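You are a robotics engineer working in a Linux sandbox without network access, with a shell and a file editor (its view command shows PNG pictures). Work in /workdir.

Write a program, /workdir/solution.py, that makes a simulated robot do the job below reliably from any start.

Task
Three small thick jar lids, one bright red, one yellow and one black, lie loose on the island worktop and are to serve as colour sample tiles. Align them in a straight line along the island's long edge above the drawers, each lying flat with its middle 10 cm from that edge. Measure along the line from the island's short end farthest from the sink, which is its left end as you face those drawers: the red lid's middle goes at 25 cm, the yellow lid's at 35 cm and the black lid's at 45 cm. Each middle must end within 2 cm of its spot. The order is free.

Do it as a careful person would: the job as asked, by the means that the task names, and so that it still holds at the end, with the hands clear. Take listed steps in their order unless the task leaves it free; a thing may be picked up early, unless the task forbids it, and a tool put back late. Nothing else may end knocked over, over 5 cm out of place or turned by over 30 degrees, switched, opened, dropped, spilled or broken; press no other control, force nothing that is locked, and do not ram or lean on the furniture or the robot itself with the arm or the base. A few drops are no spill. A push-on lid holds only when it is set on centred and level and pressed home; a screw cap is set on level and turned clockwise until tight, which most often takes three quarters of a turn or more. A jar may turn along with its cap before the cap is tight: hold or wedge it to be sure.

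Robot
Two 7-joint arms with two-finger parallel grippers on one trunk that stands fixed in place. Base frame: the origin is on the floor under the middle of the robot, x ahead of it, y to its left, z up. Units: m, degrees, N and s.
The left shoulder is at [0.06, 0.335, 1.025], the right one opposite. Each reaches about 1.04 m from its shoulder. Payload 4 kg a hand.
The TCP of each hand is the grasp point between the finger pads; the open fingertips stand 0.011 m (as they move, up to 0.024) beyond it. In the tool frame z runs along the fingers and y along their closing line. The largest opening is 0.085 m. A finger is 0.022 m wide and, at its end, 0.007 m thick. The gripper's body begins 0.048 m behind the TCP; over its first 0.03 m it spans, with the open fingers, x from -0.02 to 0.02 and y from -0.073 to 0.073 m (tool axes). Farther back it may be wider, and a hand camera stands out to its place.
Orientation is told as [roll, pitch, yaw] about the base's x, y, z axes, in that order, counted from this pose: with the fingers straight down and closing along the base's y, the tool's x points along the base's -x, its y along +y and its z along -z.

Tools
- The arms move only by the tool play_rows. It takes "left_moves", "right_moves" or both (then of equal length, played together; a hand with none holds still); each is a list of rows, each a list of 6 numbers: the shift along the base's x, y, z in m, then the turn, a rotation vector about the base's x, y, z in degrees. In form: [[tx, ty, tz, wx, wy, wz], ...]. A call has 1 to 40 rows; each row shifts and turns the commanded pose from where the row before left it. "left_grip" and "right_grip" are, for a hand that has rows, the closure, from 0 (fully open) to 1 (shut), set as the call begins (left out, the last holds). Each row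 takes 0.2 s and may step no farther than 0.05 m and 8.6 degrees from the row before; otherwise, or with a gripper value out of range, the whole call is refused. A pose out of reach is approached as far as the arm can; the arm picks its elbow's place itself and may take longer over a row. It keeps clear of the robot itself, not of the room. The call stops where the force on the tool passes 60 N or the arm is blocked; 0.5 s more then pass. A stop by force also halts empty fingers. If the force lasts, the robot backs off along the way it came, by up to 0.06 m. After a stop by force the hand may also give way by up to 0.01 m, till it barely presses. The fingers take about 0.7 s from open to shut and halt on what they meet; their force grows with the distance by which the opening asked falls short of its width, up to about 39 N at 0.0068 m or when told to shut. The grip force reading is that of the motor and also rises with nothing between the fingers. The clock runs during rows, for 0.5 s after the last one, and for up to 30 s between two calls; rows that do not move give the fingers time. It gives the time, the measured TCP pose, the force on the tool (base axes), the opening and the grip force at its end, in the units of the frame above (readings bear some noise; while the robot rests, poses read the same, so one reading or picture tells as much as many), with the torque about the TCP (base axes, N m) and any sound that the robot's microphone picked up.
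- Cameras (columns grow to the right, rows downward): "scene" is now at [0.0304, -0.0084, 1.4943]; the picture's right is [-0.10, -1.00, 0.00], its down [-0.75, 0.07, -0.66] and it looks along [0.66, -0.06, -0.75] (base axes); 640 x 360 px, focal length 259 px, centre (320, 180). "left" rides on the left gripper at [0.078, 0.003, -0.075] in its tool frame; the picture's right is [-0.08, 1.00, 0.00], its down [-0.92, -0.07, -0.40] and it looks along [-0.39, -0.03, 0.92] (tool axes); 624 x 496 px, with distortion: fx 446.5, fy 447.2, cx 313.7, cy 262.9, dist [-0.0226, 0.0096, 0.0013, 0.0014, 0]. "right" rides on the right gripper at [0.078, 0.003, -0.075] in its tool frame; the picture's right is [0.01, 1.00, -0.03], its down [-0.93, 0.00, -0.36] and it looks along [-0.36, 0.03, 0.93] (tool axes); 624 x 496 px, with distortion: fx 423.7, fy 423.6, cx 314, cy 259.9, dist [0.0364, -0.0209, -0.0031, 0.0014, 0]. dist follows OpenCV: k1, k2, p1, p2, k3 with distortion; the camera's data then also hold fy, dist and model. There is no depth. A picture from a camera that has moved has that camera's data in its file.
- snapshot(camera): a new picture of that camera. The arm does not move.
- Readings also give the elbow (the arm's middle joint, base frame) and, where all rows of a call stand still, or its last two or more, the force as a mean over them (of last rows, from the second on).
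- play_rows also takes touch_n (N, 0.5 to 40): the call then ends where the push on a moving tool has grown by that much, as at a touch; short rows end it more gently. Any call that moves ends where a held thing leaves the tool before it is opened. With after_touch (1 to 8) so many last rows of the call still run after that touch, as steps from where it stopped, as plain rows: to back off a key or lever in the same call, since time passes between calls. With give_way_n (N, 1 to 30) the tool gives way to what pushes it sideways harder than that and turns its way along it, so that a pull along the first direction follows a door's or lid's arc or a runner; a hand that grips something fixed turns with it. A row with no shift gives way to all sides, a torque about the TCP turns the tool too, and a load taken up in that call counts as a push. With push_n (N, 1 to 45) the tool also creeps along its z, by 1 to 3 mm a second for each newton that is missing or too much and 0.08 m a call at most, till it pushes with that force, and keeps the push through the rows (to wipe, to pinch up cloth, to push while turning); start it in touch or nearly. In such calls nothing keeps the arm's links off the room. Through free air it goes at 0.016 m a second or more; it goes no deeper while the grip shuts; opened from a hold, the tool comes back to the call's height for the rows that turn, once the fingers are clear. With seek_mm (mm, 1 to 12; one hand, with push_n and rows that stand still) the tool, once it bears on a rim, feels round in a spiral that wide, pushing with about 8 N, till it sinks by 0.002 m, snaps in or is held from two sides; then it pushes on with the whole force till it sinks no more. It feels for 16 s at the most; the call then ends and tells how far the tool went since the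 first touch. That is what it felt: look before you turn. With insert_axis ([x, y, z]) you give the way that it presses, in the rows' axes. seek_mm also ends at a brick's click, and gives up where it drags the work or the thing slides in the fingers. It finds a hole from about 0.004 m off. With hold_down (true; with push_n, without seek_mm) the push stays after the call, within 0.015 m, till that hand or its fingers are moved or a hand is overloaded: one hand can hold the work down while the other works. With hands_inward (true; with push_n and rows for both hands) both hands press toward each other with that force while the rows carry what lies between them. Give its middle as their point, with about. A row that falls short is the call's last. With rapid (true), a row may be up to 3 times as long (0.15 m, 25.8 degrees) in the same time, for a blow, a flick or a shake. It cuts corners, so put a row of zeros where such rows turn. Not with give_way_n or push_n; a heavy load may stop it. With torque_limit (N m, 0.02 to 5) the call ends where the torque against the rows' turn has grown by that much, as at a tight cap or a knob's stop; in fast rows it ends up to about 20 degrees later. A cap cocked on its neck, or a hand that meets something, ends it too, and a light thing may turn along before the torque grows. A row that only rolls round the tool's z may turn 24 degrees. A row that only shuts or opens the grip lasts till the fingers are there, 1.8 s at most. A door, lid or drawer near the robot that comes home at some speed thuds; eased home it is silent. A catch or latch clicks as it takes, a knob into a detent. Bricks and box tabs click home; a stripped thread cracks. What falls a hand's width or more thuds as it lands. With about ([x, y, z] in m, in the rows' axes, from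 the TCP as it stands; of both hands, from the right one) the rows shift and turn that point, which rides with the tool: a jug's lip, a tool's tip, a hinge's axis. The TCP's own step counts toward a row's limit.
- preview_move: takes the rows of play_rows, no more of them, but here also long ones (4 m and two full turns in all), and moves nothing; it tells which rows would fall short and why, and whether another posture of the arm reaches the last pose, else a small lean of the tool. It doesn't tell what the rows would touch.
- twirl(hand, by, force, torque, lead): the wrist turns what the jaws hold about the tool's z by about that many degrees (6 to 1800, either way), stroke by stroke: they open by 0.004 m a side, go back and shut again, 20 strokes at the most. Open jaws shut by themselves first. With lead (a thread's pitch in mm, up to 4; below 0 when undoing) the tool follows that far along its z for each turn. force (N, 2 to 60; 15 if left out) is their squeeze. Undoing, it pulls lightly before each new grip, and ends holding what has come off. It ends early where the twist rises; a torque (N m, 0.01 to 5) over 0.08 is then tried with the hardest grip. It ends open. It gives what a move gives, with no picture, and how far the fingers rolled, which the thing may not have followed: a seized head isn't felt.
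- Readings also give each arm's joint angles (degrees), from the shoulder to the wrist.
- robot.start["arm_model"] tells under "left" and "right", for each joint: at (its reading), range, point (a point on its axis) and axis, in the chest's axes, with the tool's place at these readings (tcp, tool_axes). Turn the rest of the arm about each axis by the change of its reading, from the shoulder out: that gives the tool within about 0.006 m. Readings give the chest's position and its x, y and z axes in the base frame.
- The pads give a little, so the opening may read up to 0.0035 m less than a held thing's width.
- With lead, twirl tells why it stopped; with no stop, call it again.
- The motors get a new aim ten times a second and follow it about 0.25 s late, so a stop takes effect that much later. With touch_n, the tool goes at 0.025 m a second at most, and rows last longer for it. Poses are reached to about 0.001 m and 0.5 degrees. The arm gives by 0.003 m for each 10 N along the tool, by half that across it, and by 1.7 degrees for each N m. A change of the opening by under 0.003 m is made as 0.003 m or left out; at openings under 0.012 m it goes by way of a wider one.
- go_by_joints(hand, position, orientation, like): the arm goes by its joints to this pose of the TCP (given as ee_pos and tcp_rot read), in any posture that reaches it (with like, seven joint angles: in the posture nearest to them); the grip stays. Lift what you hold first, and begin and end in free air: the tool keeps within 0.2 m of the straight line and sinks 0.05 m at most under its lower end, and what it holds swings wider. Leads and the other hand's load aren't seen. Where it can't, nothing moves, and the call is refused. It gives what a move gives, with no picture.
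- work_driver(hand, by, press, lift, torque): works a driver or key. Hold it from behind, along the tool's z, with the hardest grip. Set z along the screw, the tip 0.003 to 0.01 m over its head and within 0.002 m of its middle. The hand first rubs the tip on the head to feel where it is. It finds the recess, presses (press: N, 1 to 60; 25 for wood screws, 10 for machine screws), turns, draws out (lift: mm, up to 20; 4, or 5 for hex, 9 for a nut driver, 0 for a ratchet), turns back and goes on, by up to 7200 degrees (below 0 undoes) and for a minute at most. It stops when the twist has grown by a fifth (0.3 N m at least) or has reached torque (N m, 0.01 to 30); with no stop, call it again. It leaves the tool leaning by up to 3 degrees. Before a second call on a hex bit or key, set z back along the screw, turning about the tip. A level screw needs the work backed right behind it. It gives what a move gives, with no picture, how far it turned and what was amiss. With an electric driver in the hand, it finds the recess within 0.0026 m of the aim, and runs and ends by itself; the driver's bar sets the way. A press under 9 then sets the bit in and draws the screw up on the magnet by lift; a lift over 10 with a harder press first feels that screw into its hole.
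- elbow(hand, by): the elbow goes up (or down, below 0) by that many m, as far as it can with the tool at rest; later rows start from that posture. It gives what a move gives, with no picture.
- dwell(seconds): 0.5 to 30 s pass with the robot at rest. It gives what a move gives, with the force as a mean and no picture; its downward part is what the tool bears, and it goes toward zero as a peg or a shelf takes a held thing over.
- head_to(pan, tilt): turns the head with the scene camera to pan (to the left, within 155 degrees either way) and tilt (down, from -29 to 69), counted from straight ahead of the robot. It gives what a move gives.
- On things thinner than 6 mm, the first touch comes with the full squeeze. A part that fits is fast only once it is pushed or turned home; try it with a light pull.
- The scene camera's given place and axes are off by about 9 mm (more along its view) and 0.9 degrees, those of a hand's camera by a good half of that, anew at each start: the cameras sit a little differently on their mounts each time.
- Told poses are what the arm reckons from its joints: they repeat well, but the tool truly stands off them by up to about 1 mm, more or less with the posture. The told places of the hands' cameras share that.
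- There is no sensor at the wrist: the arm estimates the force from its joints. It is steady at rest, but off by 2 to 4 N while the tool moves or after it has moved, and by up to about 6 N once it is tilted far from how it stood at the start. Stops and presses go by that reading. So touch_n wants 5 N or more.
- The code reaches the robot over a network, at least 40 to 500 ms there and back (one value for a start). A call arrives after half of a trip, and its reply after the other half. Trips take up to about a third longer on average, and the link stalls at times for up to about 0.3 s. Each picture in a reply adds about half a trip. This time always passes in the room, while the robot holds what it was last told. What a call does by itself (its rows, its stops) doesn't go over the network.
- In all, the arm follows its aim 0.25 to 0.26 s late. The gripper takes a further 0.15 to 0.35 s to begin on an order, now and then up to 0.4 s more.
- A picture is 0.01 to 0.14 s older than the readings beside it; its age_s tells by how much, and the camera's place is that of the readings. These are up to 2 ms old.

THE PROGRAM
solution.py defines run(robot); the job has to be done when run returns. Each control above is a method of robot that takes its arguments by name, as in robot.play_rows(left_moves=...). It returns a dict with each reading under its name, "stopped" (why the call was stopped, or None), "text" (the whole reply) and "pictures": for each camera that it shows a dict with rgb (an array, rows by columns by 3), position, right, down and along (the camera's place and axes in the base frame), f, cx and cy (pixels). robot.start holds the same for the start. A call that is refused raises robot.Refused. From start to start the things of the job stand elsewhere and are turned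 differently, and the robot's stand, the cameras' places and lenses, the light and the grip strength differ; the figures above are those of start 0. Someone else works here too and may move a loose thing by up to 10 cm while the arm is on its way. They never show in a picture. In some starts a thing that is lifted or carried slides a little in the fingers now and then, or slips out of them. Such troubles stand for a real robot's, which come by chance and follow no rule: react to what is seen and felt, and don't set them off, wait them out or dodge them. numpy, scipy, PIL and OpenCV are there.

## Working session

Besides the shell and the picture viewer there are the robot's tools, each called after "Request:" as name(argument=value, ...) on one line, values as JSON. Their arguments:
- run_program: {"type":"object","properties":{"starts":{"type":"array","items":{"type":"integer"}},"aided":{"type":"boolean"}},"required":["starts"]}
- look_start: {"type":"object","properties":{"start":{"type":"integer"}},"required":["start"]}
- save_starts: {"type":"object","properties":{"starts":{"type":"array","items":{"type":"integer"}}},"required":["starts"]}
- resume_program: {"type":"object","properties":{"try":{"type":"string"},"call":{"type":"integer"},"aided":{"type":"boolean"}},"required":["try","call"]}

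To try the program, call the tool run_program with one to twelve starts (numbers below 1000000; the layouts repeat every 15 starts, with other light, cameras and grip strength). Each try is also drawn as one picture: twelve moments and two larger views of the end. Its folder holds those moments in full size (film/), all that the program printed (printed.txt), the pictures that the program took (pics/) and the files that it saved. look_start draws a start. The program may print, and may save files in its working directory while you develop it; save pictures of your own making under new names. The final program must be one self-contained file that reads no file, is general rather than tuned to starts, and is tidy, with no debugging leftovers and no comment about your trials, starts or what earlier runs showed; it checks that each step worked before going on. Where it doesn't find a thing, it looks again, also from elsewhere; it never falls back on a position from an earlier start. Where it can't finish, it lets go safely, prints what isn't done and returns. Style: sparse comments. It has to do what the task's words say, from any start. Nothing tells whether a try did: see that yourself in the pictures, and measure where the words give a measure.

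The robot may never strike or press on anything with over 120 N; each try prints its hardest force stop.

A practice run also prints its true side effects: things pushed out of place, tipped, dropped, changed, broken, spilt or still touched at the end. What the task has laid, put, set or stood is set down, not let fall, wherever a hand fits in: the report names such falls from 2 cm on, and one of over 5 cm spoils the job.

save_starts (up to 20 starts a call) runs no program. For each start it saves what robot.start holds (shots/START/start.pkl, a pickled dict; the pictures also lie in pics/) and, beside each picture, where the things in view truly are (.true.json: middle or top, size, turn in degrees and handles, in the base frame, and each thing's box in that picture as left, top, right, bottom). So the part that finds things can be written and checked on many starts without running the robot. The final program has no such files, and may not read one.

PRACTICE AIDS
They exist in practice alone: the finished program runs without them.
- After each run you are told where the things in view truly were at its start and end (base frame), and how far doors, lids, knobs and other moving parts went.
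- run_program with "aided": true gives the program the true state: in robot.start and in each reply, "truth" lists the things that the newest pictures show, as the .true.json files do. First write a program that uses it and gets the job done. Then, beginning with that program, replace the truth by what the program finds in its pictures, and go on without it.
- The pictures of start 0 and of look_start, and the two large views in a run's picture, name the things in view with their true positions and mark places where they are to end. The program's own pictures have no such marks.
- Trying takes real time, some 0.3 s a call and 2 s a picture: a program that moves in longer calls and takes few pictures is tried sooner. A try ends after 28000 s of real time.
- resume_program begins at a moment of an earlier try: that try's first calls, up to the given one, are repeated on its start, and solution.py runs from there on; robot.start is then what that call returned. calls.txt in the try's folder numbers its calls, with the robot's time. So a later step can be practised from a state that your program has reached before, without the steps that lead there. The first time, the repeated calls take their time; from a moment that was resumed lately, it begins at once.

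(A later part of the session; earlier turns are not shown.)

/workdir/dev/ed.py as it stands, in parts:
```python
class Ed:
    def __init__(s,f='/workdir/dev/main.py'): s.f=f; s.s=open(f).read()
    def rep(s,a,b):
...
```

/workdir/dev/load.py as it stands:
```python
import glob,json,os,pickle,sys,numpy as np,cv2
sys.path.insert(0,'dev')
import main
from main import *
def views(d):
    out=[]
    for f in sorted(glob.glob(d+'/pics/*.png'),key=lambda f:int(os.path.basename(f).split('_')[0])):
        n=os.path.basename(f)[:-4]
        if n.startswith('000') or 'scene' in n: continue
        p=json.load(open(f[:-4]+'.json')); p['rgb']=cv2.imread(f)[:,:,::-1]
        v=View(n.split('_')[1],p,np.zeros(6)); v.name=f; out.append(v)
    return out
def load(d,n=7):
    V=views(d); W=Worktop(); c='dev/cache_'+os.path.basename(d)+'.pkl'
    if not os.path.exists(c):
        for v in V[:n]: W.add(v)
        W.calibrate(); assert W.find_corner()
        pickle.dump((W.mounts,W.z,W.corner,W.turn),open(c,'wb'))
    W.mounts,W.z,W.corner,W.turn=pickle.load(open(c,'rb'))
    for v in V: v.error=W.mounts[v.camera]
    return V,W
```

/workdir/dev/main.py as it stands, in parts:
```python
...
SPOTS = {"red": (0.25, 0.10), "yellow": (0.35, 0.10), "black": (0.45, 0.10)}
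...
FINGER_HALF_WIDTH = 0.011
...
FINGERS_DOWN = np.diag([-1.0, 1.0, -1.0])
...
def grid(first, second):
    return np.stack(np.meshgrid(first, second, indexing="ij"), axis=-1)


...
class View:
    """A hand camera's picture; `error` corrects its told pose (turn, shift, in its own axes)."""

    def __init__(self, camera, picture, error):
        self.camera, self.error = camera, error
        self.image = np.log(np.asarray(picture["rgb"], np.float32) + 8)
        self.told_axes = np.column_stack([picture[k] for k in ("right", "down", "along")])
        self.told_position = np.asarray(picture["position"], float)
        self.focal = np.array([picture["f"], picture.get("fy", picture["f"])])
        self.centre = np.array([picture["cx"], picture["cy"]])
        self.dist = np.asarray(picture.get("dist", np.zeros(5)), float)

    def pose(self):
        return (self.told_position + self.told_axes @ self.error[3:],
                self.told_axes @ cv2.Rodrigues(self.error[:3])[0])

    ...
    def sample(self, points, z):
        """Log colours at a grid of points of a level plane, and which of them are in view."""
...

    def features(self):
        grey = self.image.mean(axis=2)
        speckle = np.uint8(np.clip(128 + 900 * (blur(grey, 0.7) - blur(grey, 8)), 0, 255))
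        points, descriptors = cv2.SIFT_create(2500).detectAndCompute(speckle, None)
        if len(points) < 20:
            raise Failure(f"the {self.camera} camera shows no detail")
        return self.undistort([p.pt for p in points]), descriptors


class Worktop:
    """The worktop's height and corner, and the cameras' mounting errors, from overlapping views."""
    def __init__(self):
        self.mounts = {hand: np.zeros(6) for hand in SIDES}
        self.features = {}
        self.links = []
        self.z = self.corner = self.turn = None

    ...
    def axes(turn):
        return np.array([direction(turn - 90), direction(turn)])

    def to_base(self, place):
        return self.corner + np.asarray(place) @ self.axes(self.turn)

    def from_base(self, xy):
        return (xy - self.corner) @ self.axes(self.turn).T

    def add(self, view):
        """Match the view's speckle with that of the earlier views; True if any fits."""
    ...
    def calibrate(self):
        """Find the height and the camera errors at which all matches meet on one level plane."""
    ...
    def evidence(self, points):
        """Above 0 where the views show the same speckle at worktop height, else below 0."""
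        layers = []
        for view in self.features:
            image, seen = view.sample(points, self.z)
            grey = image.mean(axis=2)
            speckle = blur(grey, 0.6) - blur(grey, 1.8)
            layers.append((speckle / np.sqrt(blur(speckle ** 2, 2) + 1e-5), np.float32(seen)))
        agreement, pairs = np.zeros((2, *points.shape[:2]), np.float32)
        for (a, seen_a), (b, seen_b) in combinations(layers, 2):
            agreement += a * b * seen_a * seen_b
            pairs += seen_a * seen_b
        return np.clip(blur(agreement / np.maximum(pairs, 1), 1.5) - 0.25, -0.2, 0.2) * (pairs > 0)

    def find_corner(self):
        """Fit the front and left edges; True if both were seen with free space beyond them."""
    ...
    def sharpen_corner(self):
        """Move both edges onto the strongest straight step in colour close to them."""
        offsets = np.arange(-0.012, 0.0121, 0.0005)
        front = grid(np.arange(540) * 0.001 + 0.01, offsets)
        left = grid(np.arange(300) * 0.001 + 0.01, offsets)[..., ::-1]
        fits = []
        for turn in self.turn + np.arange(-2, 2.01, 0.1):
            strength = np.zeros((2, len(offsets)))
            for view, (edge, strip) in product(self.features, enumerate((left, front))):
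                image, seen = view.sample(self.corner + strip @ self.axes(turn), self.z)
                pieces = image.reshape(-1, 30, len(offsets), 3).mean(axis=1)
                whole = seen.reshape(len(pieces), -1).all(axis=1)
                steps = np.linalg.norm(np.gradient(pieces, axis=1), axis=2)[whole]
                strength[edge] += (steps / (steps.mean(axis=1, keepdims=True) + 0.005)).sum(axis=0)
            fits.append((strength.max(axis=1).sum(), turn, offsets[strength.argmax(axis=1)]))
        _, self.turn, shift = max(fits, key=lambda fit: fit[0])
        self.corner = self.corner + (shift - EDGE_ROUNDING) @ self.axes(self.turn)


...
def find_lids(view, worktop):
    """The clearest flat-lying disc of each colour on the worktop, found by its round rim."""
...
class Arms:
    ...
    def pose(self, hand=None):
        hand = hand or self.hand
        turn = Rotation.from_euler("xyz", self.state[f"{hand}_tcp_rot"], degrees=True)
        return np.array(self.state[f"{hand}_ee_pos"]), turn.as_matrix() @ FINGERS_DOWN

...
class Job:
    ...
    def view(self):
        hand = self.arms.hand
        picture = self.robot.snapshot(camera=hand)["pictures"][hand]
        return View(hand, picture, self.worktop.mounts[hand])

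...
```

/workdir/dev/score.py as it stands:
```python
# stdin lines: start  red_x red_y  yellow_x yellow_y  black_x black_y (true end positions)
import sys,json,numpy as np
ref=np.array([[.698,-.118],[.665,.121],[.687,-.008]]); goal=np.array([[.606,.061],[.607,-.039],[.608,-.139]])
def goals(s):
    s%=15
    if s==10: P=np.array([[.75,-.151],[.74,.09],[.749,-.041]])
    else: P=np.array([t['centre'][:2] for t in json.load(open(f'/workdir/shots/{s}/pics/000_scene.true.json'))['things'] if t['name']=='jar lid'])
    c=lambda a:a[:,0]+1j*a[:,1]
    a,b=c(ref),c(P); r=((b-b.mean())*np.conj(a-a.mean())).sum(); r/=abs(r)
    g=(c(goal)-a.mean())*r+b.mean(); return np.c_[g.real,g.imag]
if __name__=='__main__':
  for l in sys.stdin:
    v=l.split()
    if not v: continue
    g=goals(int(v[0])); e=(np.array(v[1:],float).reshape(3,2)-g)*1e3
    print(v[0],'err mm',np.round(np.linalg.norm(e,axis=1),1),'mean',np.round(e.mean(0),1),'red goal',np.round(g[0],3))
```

```bash
cd /workdir && cat > dev/t13.py <<'EOF'
import sys,time; sys.path.insert(0,'dev')
from load import *
from score import goals
from multiprocessing import Pool
def prep(d):
    c='dev/cal_'+os.path.basename(d)+'.pkl'
    V=views(d)[:7]; W=Worktop()
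    if not os.path.exists(c):
        for v in V: W.add(v)
        W.calibrate(); pickle.dump((W.mounts,W.z,[v.error for v in V]),open(c,'wb'))
    W.mounts,W.z,E=pickle.load(open(c,'rb'))
    for v,e in zip(V,E): v.error=e; W.features[v]=None
    return V,W
def err(W,s):
    g=goals(s); return np.round((W.from_base(g)-np.array(list(SPOTS.values())))*-1e3,1)
def one(d):
    cv2.setNumThreads(1)
    s=int(d.split('start')[1]); V,W=prep(d)
    sh=W.sharpen_corner; W.sharpen_corner=lambda:None
    ok=W.find_corner(); a=err(W,s); t0=W.turn; sh(); b=err(W,s)
    g=goals(s); tt=np.degrees(np.arctan2(*(g[2]-g[0])[::-1]))+90
    return f"{d[5:]:14s} {ok} turn err {t0-tt:5.2f} -> {W.turn-tt:5.2f} coarse {a[[0,2]].tolist()} fine {b[[0,2]].tolist()}"
if __name__=='__main__':
    D=sum((sorted(glob.glob('runs/'+p+'*')) for p in sys.argv[1:]),[])
    with Pool(4) as P:
        for r in P.imap(one,D): print(r,flush=True)
EOF
nproc; OMP_NUM_THREADS=1 python dev/t13.py 016 013
```

```text
2
016_start212   True turn err  0.35 -> -0.05 coarse [[-4.5, -5.2], [-4.5, -4.0]] fine [[0.2, -1.5], [0.2, -1.6]]
016_start213   True turn err  0.41 ->  0.21 coarse [[-3.3, -2.9], [-3.3, -1.5]] fine [[3.0, -1.8], [3.0, -1.1]]
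016_start214   True turn err -0.03 ->  0.17 coarse [[-4.9, 1.4], [-4.9, 1.4]] fine [[-1.7, -1.2], [-1.7, -0.6]]
016_start215   True turn err  3.93 ->  1.93 coarse [[-1.5, 11.2], [-1.0, 24.9]] fine [[1.3, 4.4], [1.4, 11.2]]
016_start216   True turn err -0.07 ->  0.13 coarse [[-3.7, 1.8], [-3.7, 1.6]] fine [[2.5, -0.8], [2.5, -0.4]]
016_start217   True turn err -1.12 ->  0.38 coarse [[-2.4, 3.4], [-2.4, -0.5]] fine [[2.7, 0.1], [2.7, 1.4]]
016_start218   True turn err -0.11 -> -0.11 coarse [[-4.6, 0.6], [-4.6, 0.2]] fine [[1.4, -0.9], [1.4, -1.3]]
016_start219   True turn err  2.15 ->  0.35 coarse [[-2.7, 0.6], [-2.5, 8.1]] fine [[2.1, -1.3], [2.1, -0.1]]
016_start220   True turn err  0.92 ->  0.32 coarse [[-3.2, 0.8], [-3.2, 4.0]] fine [[1.4, -1.9], [1.4, -0.7]]
016_start221   True turn err  1.06 ->  0.16 coarse [[-3.0, -0.1], [-3.0, 3.6]] fine [[2.6, -0.5], [2.6, 0.0]]
016_start222   True turn err -0.65 ->  0.05 coarse [[-4.2, 3.5], [-4.2, 1.3]] fine [[1.2, -0.9], [1.2, -0.7]]
016_start223   True turn err  0.73 ->  0.03 coarse [[-0.5, 0.9], [-0.5, 3.4]] fine [[3.2, -0.7], [3.2, -0.6]]
013_start200   True turn err  0.93 ->  0.43 coarse [[-2.3, 2.9], [-2.3, 6.2]] fine [[2.5, -1.3], [2.5, 0.2]]
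013_start201   True turn err  0.93 ->  0.13 coarse [[-3.2, 3.2], [-3.2, 6.4]] fine [[-1.9, -0.9], [-1.9, -0.4]]
013_start202   True turn err  0.88 ->  0.48 coarse [[-1.7, 5.7], [-1.7, 8.8]] fine [[2.4, -0.0], [2.4, 1.6]]
013_start203   True turn err -0.11 -> -0.11 coarse [[-0.6, 2.6], [-0.6, 2.2]] fine [[2.4, -0.9], [2.4, -1.3]]
013_start204   True turn err  0.15 ->  0.25 coarse [[-3.9, -3.1], [-3.9, -2.6]] fine [[1.9, -1.7], [1.9, -0.8]]
013_start205   True turn err -0.08 ->  0.32 coarse [[-3.5, -3.7], [-3.5, -3.9]] fine [[2.8, -2.4], [2.8, -1.3]]
013_start206   True turn err  0.06 ->  0.26 coarse [[-1.2, -2.5], [-1.2, -2.3]] fine [[2.5, -2.1], [2.4, -1.2]]
013_start207   True turn err -1.65 -> -0.05 coarse [[0.3, 5.0], [0.3, -0.8]] fine [[0.7, -0.5], [0.7, -0.7]]
013_start208   True turn err -0.27 -> -0.17 coarse [[-3.2, -2.5], [-3.2, -3.4]] fine [[2.6, -1.0], [2.6, -1.6]]
013_start209   True turn err  2.44 ->  0.44 coarse [[-2.5, 6.7], [-2.3, 15.2]] fine [[2.9, -1.1], [2.9, 0.5]]
013_start210   True turn err -1.57 ->  0.03 coarse [[-2.4, 1.2], [-2.4, -4.3]] fine [[2.4, -1.8], [2.4, -1.7]]
013_start211   True turn err -0.98 ->  0.12 coarse [[-1.1, 1.9], [-1.1, -1.5]] fine [[2.6, -1.2], [2.6, -0.8]]
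```

```bash
cd /workdir && cat > dev/t14.py <<'EOF'
import sys; sys.path.insert(0,'dev')
from t13 import *
ims=[]
for d in sys.argv[1:]:
    V,W=prep('runs/'+d); s=int(d.split('start')[1])
    step=.002; P=grid(np.arange(0.1,1.1,step),np.arange(-.6,1.,step)); e=W.evidence(P)
    im=np.dstack([np.uint8(128+e*600)]*3)
    W.sharpen_corner=lambda:None; W.find_corner()
    px=lambda xy:tuple(np.int32((xy-[.1,-.6])/step)[::-1].tolist())
    cv2.line(im,px(W.to_base((0,0))),px(W.to_base((.8,0))),(0,0,255)); cv2.line(im,px(W.to_base((0,0))),px(W.to_base((0,.5))),(0,0,255))
    for g in goals(s): cv2.circle(im,px(g),3,(0,200,0),-1)
    ims.append(im[::-1,::-1][50:450])
cv2.imwrite('dev/m.png',np.vstack([np.hstack(ims[i:i+2]) for i in range(0,len(ims),2)]))
V,W=prep('runs/'+sys.argv[1]); I=[cv2.resize(cv2.imread(v.name),None,fx=.66,fy=.66,interpolation=cv2.INTER_AREA) for v in V]; I.append(I[0]*0)
cv2.imwrite('dev/m_a.png',np.vstack([np.hstack(I[:4]),np.hstack(I[4:])]))
EOF
python dev/t14.py 016_start215 013_start209 016_start219 016_start214
```

```text
(no output)
```

View /workdir/dev/m.png

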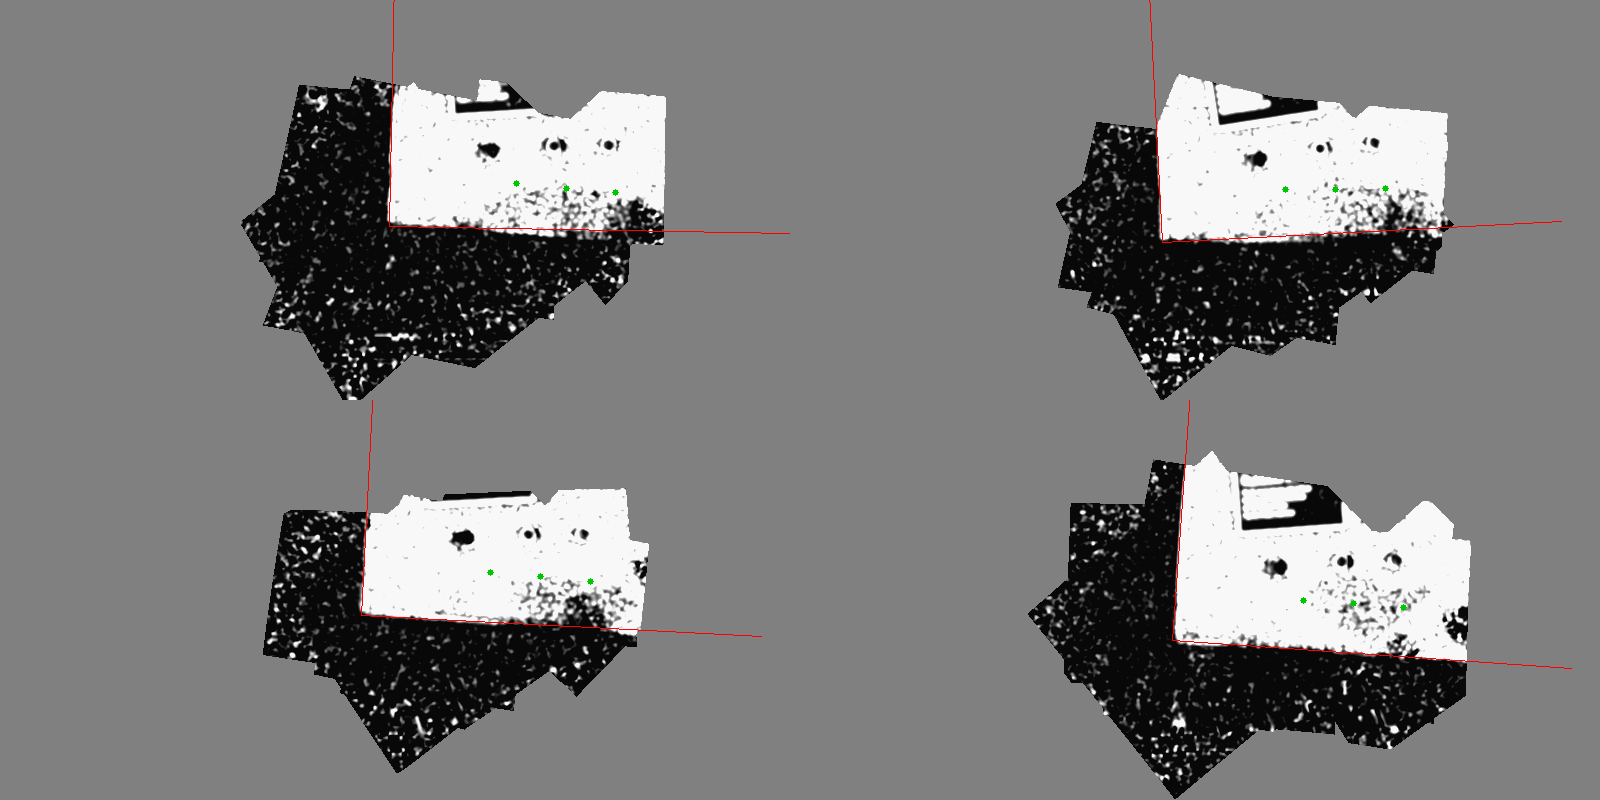

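View /workdir/dev/m_a.png

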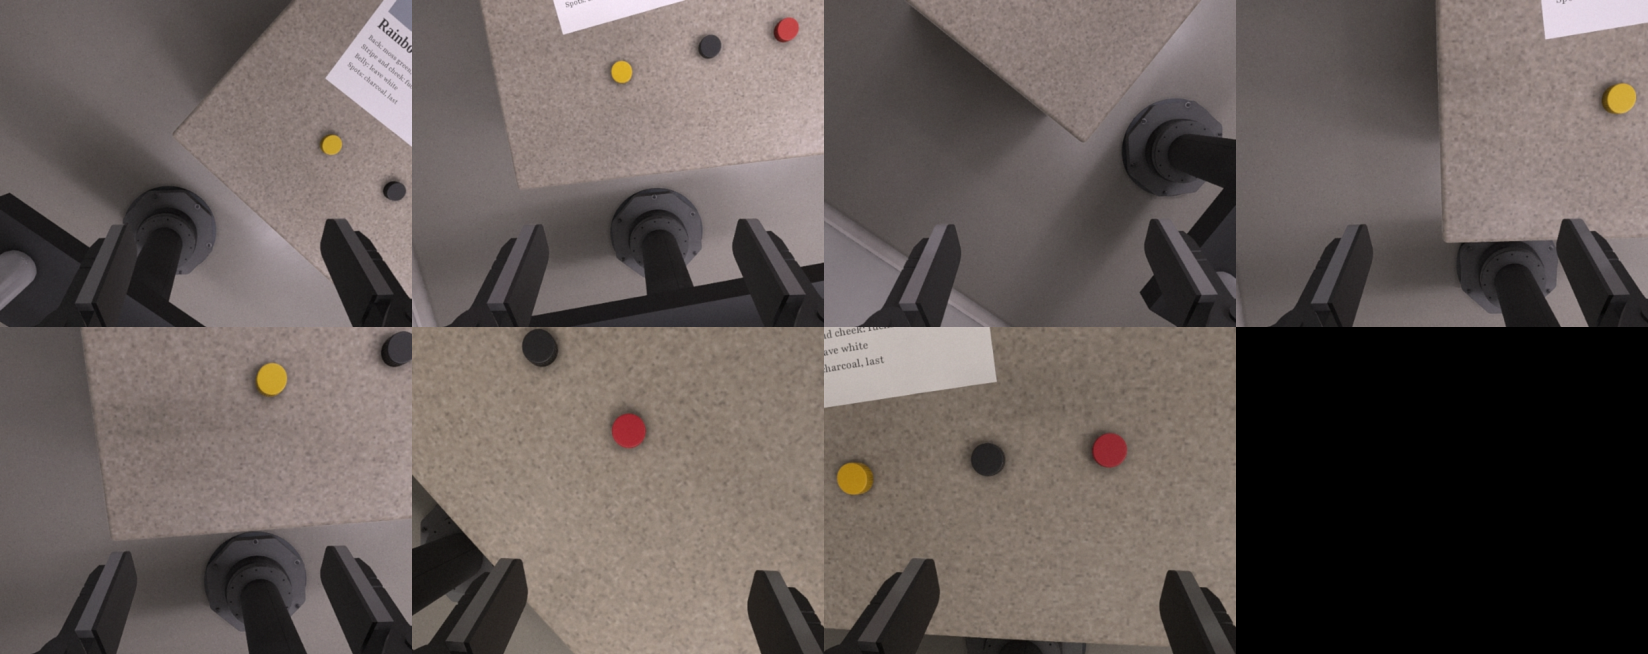

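Request:
save_starts(starts=[200,201,202,203,204,205,206,207,208,209,210,211])

```text
shots/200: start.pkl, pics/000_scene.true.json, pics/000_right.true.json, pics/000_left.true.json
shots/201: start.pkl, pics/000_scene.true.json, pics/000_right.true.json, pics/000_left.true.json
shots/202: start.pkl, pics/000_scene.true.json, pics/000_right.true.json, pics/000_left.true.json
shots/203: start.pkl, pics/000_scene.true.json, pics/000_right.true.json, pics/000_left.true.json
shots/204: start.pkl, pics/000_scene.true.json, pics/000_right.true.json, pics/000_left.true.json
shots/205: start.pkl, pics/000_scene.true.json, pics/000_right.true.json, pics/000_left.true.json
shots/206: start.pkl, pics/000_scene.true.json, pics/000_right.true.json, pics/000_left.true.json
shots/207: start.pkl, pics/000_scene.true.json, pics/000_right.true.json, pics/000_left.true.json
shots/208: start.pkl, pics/000_scene.true.json, pics/000_right.true.json, pics/000_left.true.json
shots/209: start.pkl, pics/000_scene.true.json, pics/000_right.true.json, pics/000_left.true.json
shots/210: start.pkl, pics/000_scene.true.json, pics/000_right.true.json, pics/000_left.true.json
shots/211: start.pkl, pics/000_scene.true.json, pics/000_right.true.json, pics/000_left.true.json
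```

Request:
save_starts(starts=[212,213,214,215,216,217,218,219,220,221,222,223])

```text
shots/212: start.pkl, pics/000_scene.true.json, pics/000_right.true.json, pics/000_left.true.json
shots/213: start.pkl, pics/000_scene.true.json, pics/000_right.true.json, pics/000_left.true.json
shots/214: start.pkl, pics/000_scene.true.json, pics/000_right.true.json, pics/000_left.true.json
shots/215: start.pkl, pics/000_scene.true.json, pics/000_right.true.json, pics/000_left.true.json
shots/216: start.pkl, pics/000_scene.true.json, pics/000_right.true.json, pics/000_left.true.json
shots/217: start.pkl, pics/000_scene.true.json, pics/000_right.true.json, pics/000_left.true.json
shots/218: start.pkl, pics/000_scene.true.json, pics/000_right.true.json, pics/000_left.true.json
shots/219: start.pkl, pics/000_scene.true.json, pics/000_right.true.json, pics/000_left.true.json
shots/220: start.pkl, pics/000_scene.true.json, pics/000_right.true.json, pics/000_left.true.json
shots/221: start.pkl, pics/000_scene.true.json, pics/000_right.true.json, pics/000_left.true.json
shots/222: start.pkl, pics/000_scene.true.json, pics/000_right.true.json, pics/000_left.true.json
shots/223: start.pkl, pics/000_scene.true.json, pics/000_right.true.json, pics/000_left.true.json
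```

```bash
cd /workdir && cp dev/main.py dev/main_v5.py && python - <<'EOF'
p='dev/main.py'; s=open(p).read()
def rep(a,b):
    global s
    assert s.count(a)==1,(a,s.count(a)); s=s.replace(a,b)
rep('''    def __init__(self, camera, picture, error):
        self.camera, self.error = camera, error
''','''    def __init__(self, camera, picture, tool_pose, error):
        self.camera, self.tool_pose, self.error = camera, tool_pose, error
''')
rep('''    def features(self):
        grey''','''    def behind_fingers(self, points, z):
        """Which points of a level plane the fully open fingers hide."""
        eye, (position, axes) = self.told_position, self.tool_pose
        origin = (eye - position) @ axes
        rays = (points - eye[:2]) @ axes[:2] + (z - eye[2]) * axes[2]
        crossing = origin + rays * (FINGER_HALF_WIDTH - origin[0]) / np.minimum(rays[..., :1], -1e-6)
        return (np.abs(crossing[..., 1]) > 0.03) & (crossing[..., 2] < 0.015)

    def features(self):
        grey''')
rep('''            image, seen = view.sample(points, self.z)
            grey''','''            image, seen = view.sample(points, self.z)
            seen &= ~view.behind_fingers(points, self.z)
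            grey''')
rep('np.arange(-2, 2.01, 0.1)','np.arange(-4, 4.01, 0.1)')
rep('View(hand, picture, self.worktop.mounts[hand])','View(hand, picture, self.arms.pose(), self.worktop.mounts[hand])')
open(p,'w').write(s)
p='dev/load.py'; s=open(p).read()
rep('''        v=View(n.split('_')[1],p,np.zeros(6)); v.name=f''','''        h=n.split('_')[1]; q=S['pictures'][h]; ax=lambda p:np.column_stack([p[k] for k in ('right','down','along')])
        R=ax(p)@ax(q).T; T0=Rotation.from_euler('xyz',S[h+'_tcp_rot'],degrees=True).as_matrix()@FINGERS_DOWN
        tool=(np.array(p['position'])+R@(np.array(S[h+'_ee_pos'])-q['position']),R@T0)
        v=View(h,p,tool,np.zeros(6)); v.name=f''')
rep("    out=[]\n","    out=[]; S=pickle.load(open('shots/'+d.split('start')[1]+'/start.pkl','rb'))\n")
open(p,'w').write(s)
EOF
sed -i 's/Pool(4)/Pool(2)/' dev/t13.py; OMP_NUM_THREADS=1 python dev/t13.py 016 013; python dev/t14.py 016_start215 013_start209 016_start219 016_start214
```

```text
016_start212   True turn err  0.35 -> -0.05 coarse [[-4.5, -5.2], [-4.5, -4.0]] fine [[0.2, -1.5], [0.2, -1.6]]
016_start213   True turn err -0.59 ->  0.21 coarse [[-3.5, -2.5], [-3.5, -4.6]] fine [[3.1, -2.0], [3.1, -1.3]]
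016_start214   True turn err  0.97 ->  0.17 coarse [[-3.3, 0.9], [-3.3, 4.3]] fine [[-1.4, -1.1], [-1.4, -0.5]]
016_start215   True turn err  0.93 ->  0.53 coarse [[-4.3, 2.9], [-4.3, 6.2]] fine [[-2.2, -0.4], [-2.2, 1.5]]
016_start216   True turn err -0.07 ->  0.13 coarse [[-3.7, 1.8], [-3.7, 1.6]] fine [[2.5, -0.8], [2.5, -0.4]]
016_start217   True turn err -1.12 ->  0.38 coarse [[-2.4, 3.4], [-2.4, -0.5]] fine [[2.7, 0.1], [2.7, 1.4]]
016_start218   True turn err -0.11 -> -0.11 coarse [[-4.6, -1.4], [-4.6, -1.8]] fine [[1.4, -0.9], [1.4, -1.3]]
016_start219   True turn err  2.15 ->  0.35 coarse [[-2.7, 0.6], [-2.5, 8.1]] fine [[2.1, -1.3], [2.1, -0.1]]
016_start220   True turn err  0.92 ->  0.32 coarse [[-3.2, 0.8], [-3.2, 4.0]] fine [[1.4, -1.9], [1.4, -0.7]]
016_start221   True turn err  1.06 ->  0.16 coarse [[-3.0, -2.1], [-3.0, 1.6]] fine [[2.6, -0.5], [2.6, 0.0]]
016_start222   True turn err -0.65 ->  0.15 coarse [[-4.2, 1.5], [-4.2, -0.7]] fine [[1.5, -0.9], [1.5, -0.4]]
016_start223   True turn err -0.27 ->  0.03 coarse [[-1.2, -2.5], [-1.2, -3.4]] fine [[3.2, -0.6], [3.2, -0.5]]
013_start200   True turn err  0.93 ->  0.43 coarse [[-2.3, 2.9], [-2.3, 6.2]] fine [[2.5, -1.3], [2.5, 0.2]]
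013_start201   True turn err  0.93 ->  0.13 coarse [[-3.2, 1.2], [-3.2, 4.4]] fine [[-1.8, -0.9], [-1.8, -0.4]]
013_start202   True turn err  0.88 ->  0.48 coarse [[-1.7, 3.7], [-1.7, 6.8]] fine [[2.5, -0.0], [2.5, 1.6]]
013_start203   True turn err -0.11 -> -0.11 coarse [[-0.6, 0.6], [-0.6, 0.2]] fine [[2.4, -0.9], [2.4, -1.3]]
013_start204   True turn err  0.15 ->  0.25 coarse [[-3.9, -5.1], [-3.9, -4.6]] fine [[1.9, -1.7], [1.9, -0.8]]
013_start205   True turn err -0.08 ->  0.32 coarse [[-3.5, -3.7], [-3.5, -3.9]] fine [[2.8, -2.4], [2.8, -1.3]]
013_start206   True turn err  0.06 ->  0.26 coarse [[-1.2, -2.5], [-1.2, -2.3]] fine [[2.5, -2.1], [2.4, -1.2]]
013_start207   True turn err -0.65 ->  0.05 coarse [[-0.2, 3.5], [-0.2, 1.3]] fine [[0.7, -0.4], [0.7, -0.2]]
013_start208   True turn err -0.27 -> -0.17 coarse [[-3.2, -4.5], [-3.2, -5.4]] fine [[2.6, -1.0], [2.6, -1.6]]
013_start209   True turn err  1.44 ->  0.44 coarse [[-1.7, 2.7], [-1.6, 7.7]] fine [[3.1, -1.2], [3.1, 0.4]]
013_start210   True turn err -0.57 ->  0.03 coarse [[-1.0, -2.0], [-1.0, -4.0]] fine [[2.4, -1.9], [2.4, -1.8]]
013_start211   True turn err  0.02 ->  0.12 coarse [[-0.3, -3.5], [-0.3, -3.4]] fine [[2.6, -1.5], [2.6, -1.1]]
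```

View /workdir/dev/m.png

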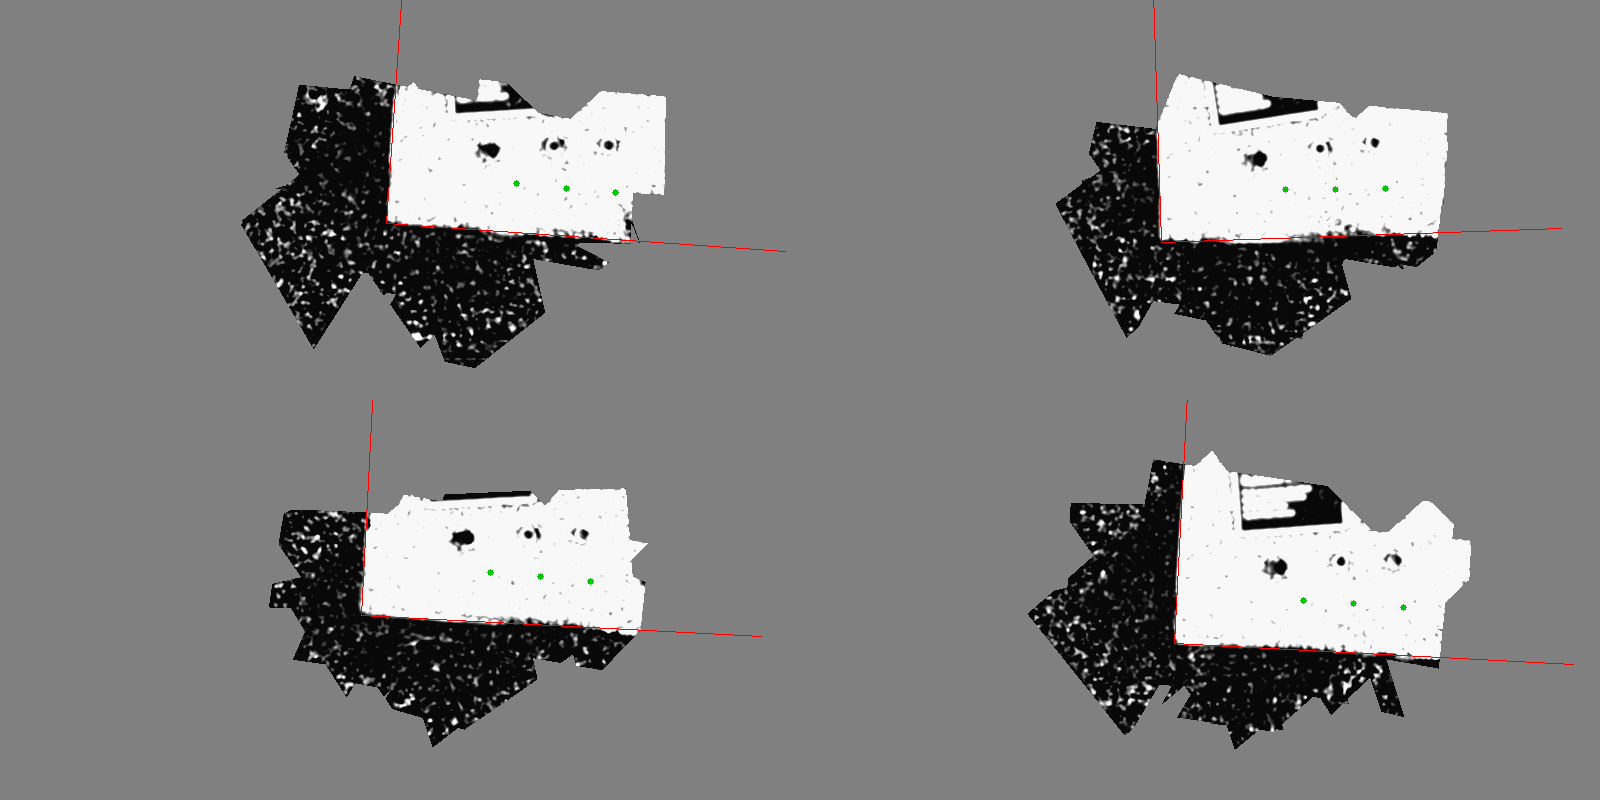

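```bash
cd /workdir && cat > dev/t15.py <<'EOF'
import sys; sys.path.insert(0,'dev')
from t13 import *
def first(d):
    cv2.setNumThreads(1)
    s=int(d.split('start')[1]); W=Worktop()
    for n,v in enumerate(views(d)[:6]):
        W.add(v)
        if len(W.links)>=3: break
    W.calibrate(); a=W.find_corner(),err(W,s)[[0,2]].round().tolist()
    for v in W.features: v.behind_fingers=lambda p,z:np.zeros(p.shape[:2],bool)
    b=W.find_corner(),err(W,s)[[0,2]].round().tolist()
    return d[5:],n+1,a,b
if __name__=='__main__':
    D=sum((sorted(glob.glob('runs/'+p+'*')) for p in sys.argv[1:]),[])
    with Pool(2) as P:
        for r in P.imap(first,D): print(*r,flush=True)
EOF
OMP_NUM_THREADS=1 python dev/t15.py 016 013; awk '{printf "%s:%s ", $2, substr($4,1,4)}' runs/016_start219/calls.txt; ls runs/016_start219/pics/*.png | xargs -n1 basename | tr '\n' ' '
```

```text
016_start212 3 (True, [[0.0, -0.0], [0.0, 1.0]]) (True, [[0.0, -0.0], [0.0, 1.0]])
016_start213 3 (True, [[3.0, -2.0], [3.0, -2.0]]) (True, [[3.0, -2.0], [3.0, -1.0]])
016_start214 3 (True, [[-1.0, -1.0], [-1.0, 1.0]]) (True, [[-1.0, -1.0], [-1.0, 1.0]])
016_start215 3 (True, [[-3.0, -2.0], [-3.0, -0.0]]) (True, [[23.0, 14.0], [27.0, 56.0]])
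016_start216 3 (True, [[1.0, -0.0], [1.0, -0.0]]) (True, [[3.0, -1.0], [3.0, -1.0]])
016_start217 3 (True, [[2.0, -0.0], [2.0, 1.0]]) (True, [[2.0, -0.0], [2.0, 1.0]])
016_start218 3 (True, [[2.0, -1.0], [2.0, -1.0]]) (True, [[1.0, -1.0], [1.0, -1.0]])
016_start219 3 (True, [[-1.0, -1.0], [-1.0, -0.0]]) (True, [[-8.0, 15.0], [-1.0, 66.0]])
016_start220 3 (True, [[-2.0, -2.0], [-2.0, -0.0]]) (True, [[-2.0, -2.0], [-2.0, -0.0]])
016_start221 3 (False, [[-3.0, -2.0], [-3.0, 2.0]]) (True, [[2.0, -1.0], [2.0, -0.0]])
016_start222 3 (True, [[1.0, -1.0], [1.0, -1.0]]) (True, [[1.0, -1.0], [1.0, -1.0]])
016_start223 3 (True, [[3.0, -1.0], [3.0, -2.0]]) (True, [[-5.0, 6.0], [-2.0, 45.0]])
013_start200 3 (True, [[2.0, -1.0], [2.0, 0.0]]) (True, [[2.0, -1.0], [2.0, 0.0]])
013_start201 3 (True, [[-2.0, -1.0], [-2.0, -0.0]]) (True, [[2.0, -1.0], [2.0, -1.0]])
013_start202 3 (True, [[2.0, -1.0], [2.0, 0.0]]) (True, [[3.0, 16.0], [8.0, 62.0]])
013_start203 3 (False, [[-1.0, -3.0], [-1.0, 0.0]]) (False, [[-1.0, -1.0], [-1.0, 2.0]])
013_start204 3 (True, [[2.0, -2.0], [2.0, -0.0]]) (True, [[2.0, -2.0], [2.0, -0.0]])
013_start205 3 (True, [[2.0, -3.0], [2.0, -2.0]]) (True, [[2.0, -3.0], [2.0, -2.0]])
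013_start206 3 (False, [[-1.0, -5.0], [-1.0, -8.0]]) (False, [[-1.0, -2.0], [-1.0, -2.0]])
013_start207 3 (True, [[0.0, -0.0], [0.0, -0.0]]) (True, [[1.0, -0.0], [1.0, -0.0]])
013_start208 3 (True, [[3.0, -1.0], [3.0, -1.0]]) (True, [[3.0, -1.0], [3.0, -1.0]])
013_start209 3 (True, [[3.0, -2.0], [3.0, -1.0]]) (True, [[24.0, 8.0], [30.0, 59.0]])
013_start210 3 (True, [[2.0, -2.0], [2.0, -2.0]]) (True, [[2.0, -2.0], [2.0, -2.0]])
013_start211 3 (True, [[3.0, -2.0], [3.0, -1.0]]) (True, [[3.0, -2.0], [3.0, -1.0]])
7.6:go_b 15.1:go_b 18.2:play 18.6:snap 21.7:play 22.3:snap 25.4:play 25.9:snap 29.6:play 30.0:snap 32.8:play 33.2:snap 36.8:go_b 40.0:play 40.5:snap 43.5:play 44.0:snap 48.1:play 48.6:snap 51.9:play 54.6:play 56.2:play 58.0:play 60.4:play 62.5:play 63.0:snap 65.7:play 68.4:play 70.4:play 73.3:play 75.8:play 78.0:play 80.3:play 80.7:snap 84.0:go_b 88.6:play 91.4:play 92.9:play 94.7:play 97.1:play 99.3:play 99.8:snap 102.5:play 104.7:play 106.6:play 110.0:play 112.4:play 115.2:play 117.5:play 118.0:snap 120.7:play 121.2:snap 124.0:play 126.1:play 128.1:play 129.9:play 132.3:play 134.9:play 137.3:play 137.8:snap 141.6:go_b 145.6:play 146.1:snap 148.8:play 150.9:play 152.9:play 156.4:play 158.8:play 161.0:play 163.4:play 163.8:snap 166.6:play 167.1:snap 000_left.png 000_right.png 000_scene.png 006_left.png 009_left.png 011_left.png 014_left.png 016_left.png 020_right.png 023_right.png 025_right.png 035_right.png 046_right.png 056_left.png 067_left.png 070_left.png 080_left.png 084_right.png 093_right.png 096_right.png 
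```

```bash
cd /workdir && cp dev/main.py solution.py && python -c "import solution" && awk 'length>104' solution.py; python - <<'EOF'
import sys; sys.path.insert(0,'dev')
from t13 import *
d='runs/016_start219'; _,W=prep(d); V=views(d)[7:]
for v in V:
    v.error=W.mounts[v.camera]; print(v.name[-13:],{c:(np.round(W.from_base(l.xy)*1e3).tolist(),bool(l.upside_down)) for c,l in find_lids(v,W).items()})
I=[cv2.resize(cv2.imread(v.name),None,fx=.66,fy=.66,interpolation=cv2.INTER_AREA) for v in V[5:9]]
cv2.imwrite('dev/m.png',np.hstack(I))
EOF
```

```text
Traceback (most recent call last):
  File "<stdin>", line 5, in <module>
  File "/workdir/dev/main.py", line 299, in find_lids
    points, image, seen = top_view(view, worktop, RIM_HEIGHT)
                          ~~~~~~~~^^^^^^^^^^^^^^^^^^^^^^^^^^^
  File "/workdir/dev/main.py", line 290, in top_view
    seen &= worktop.from_base(points).min(axis=2) > -0.02
            ~~~~~~~~~~~~~~~~~^^^^^^^^
  File "/workdir/dev/main.py", line 144, in from_base
    return (xy - self.corner) @ self.axes(self.turn).T
            ~~~^~~~~~~~~~~~~
TypeError: unsupported operand type(s) for -: 'float' and 'NoneType'
```

View /workdir/dev/m.png

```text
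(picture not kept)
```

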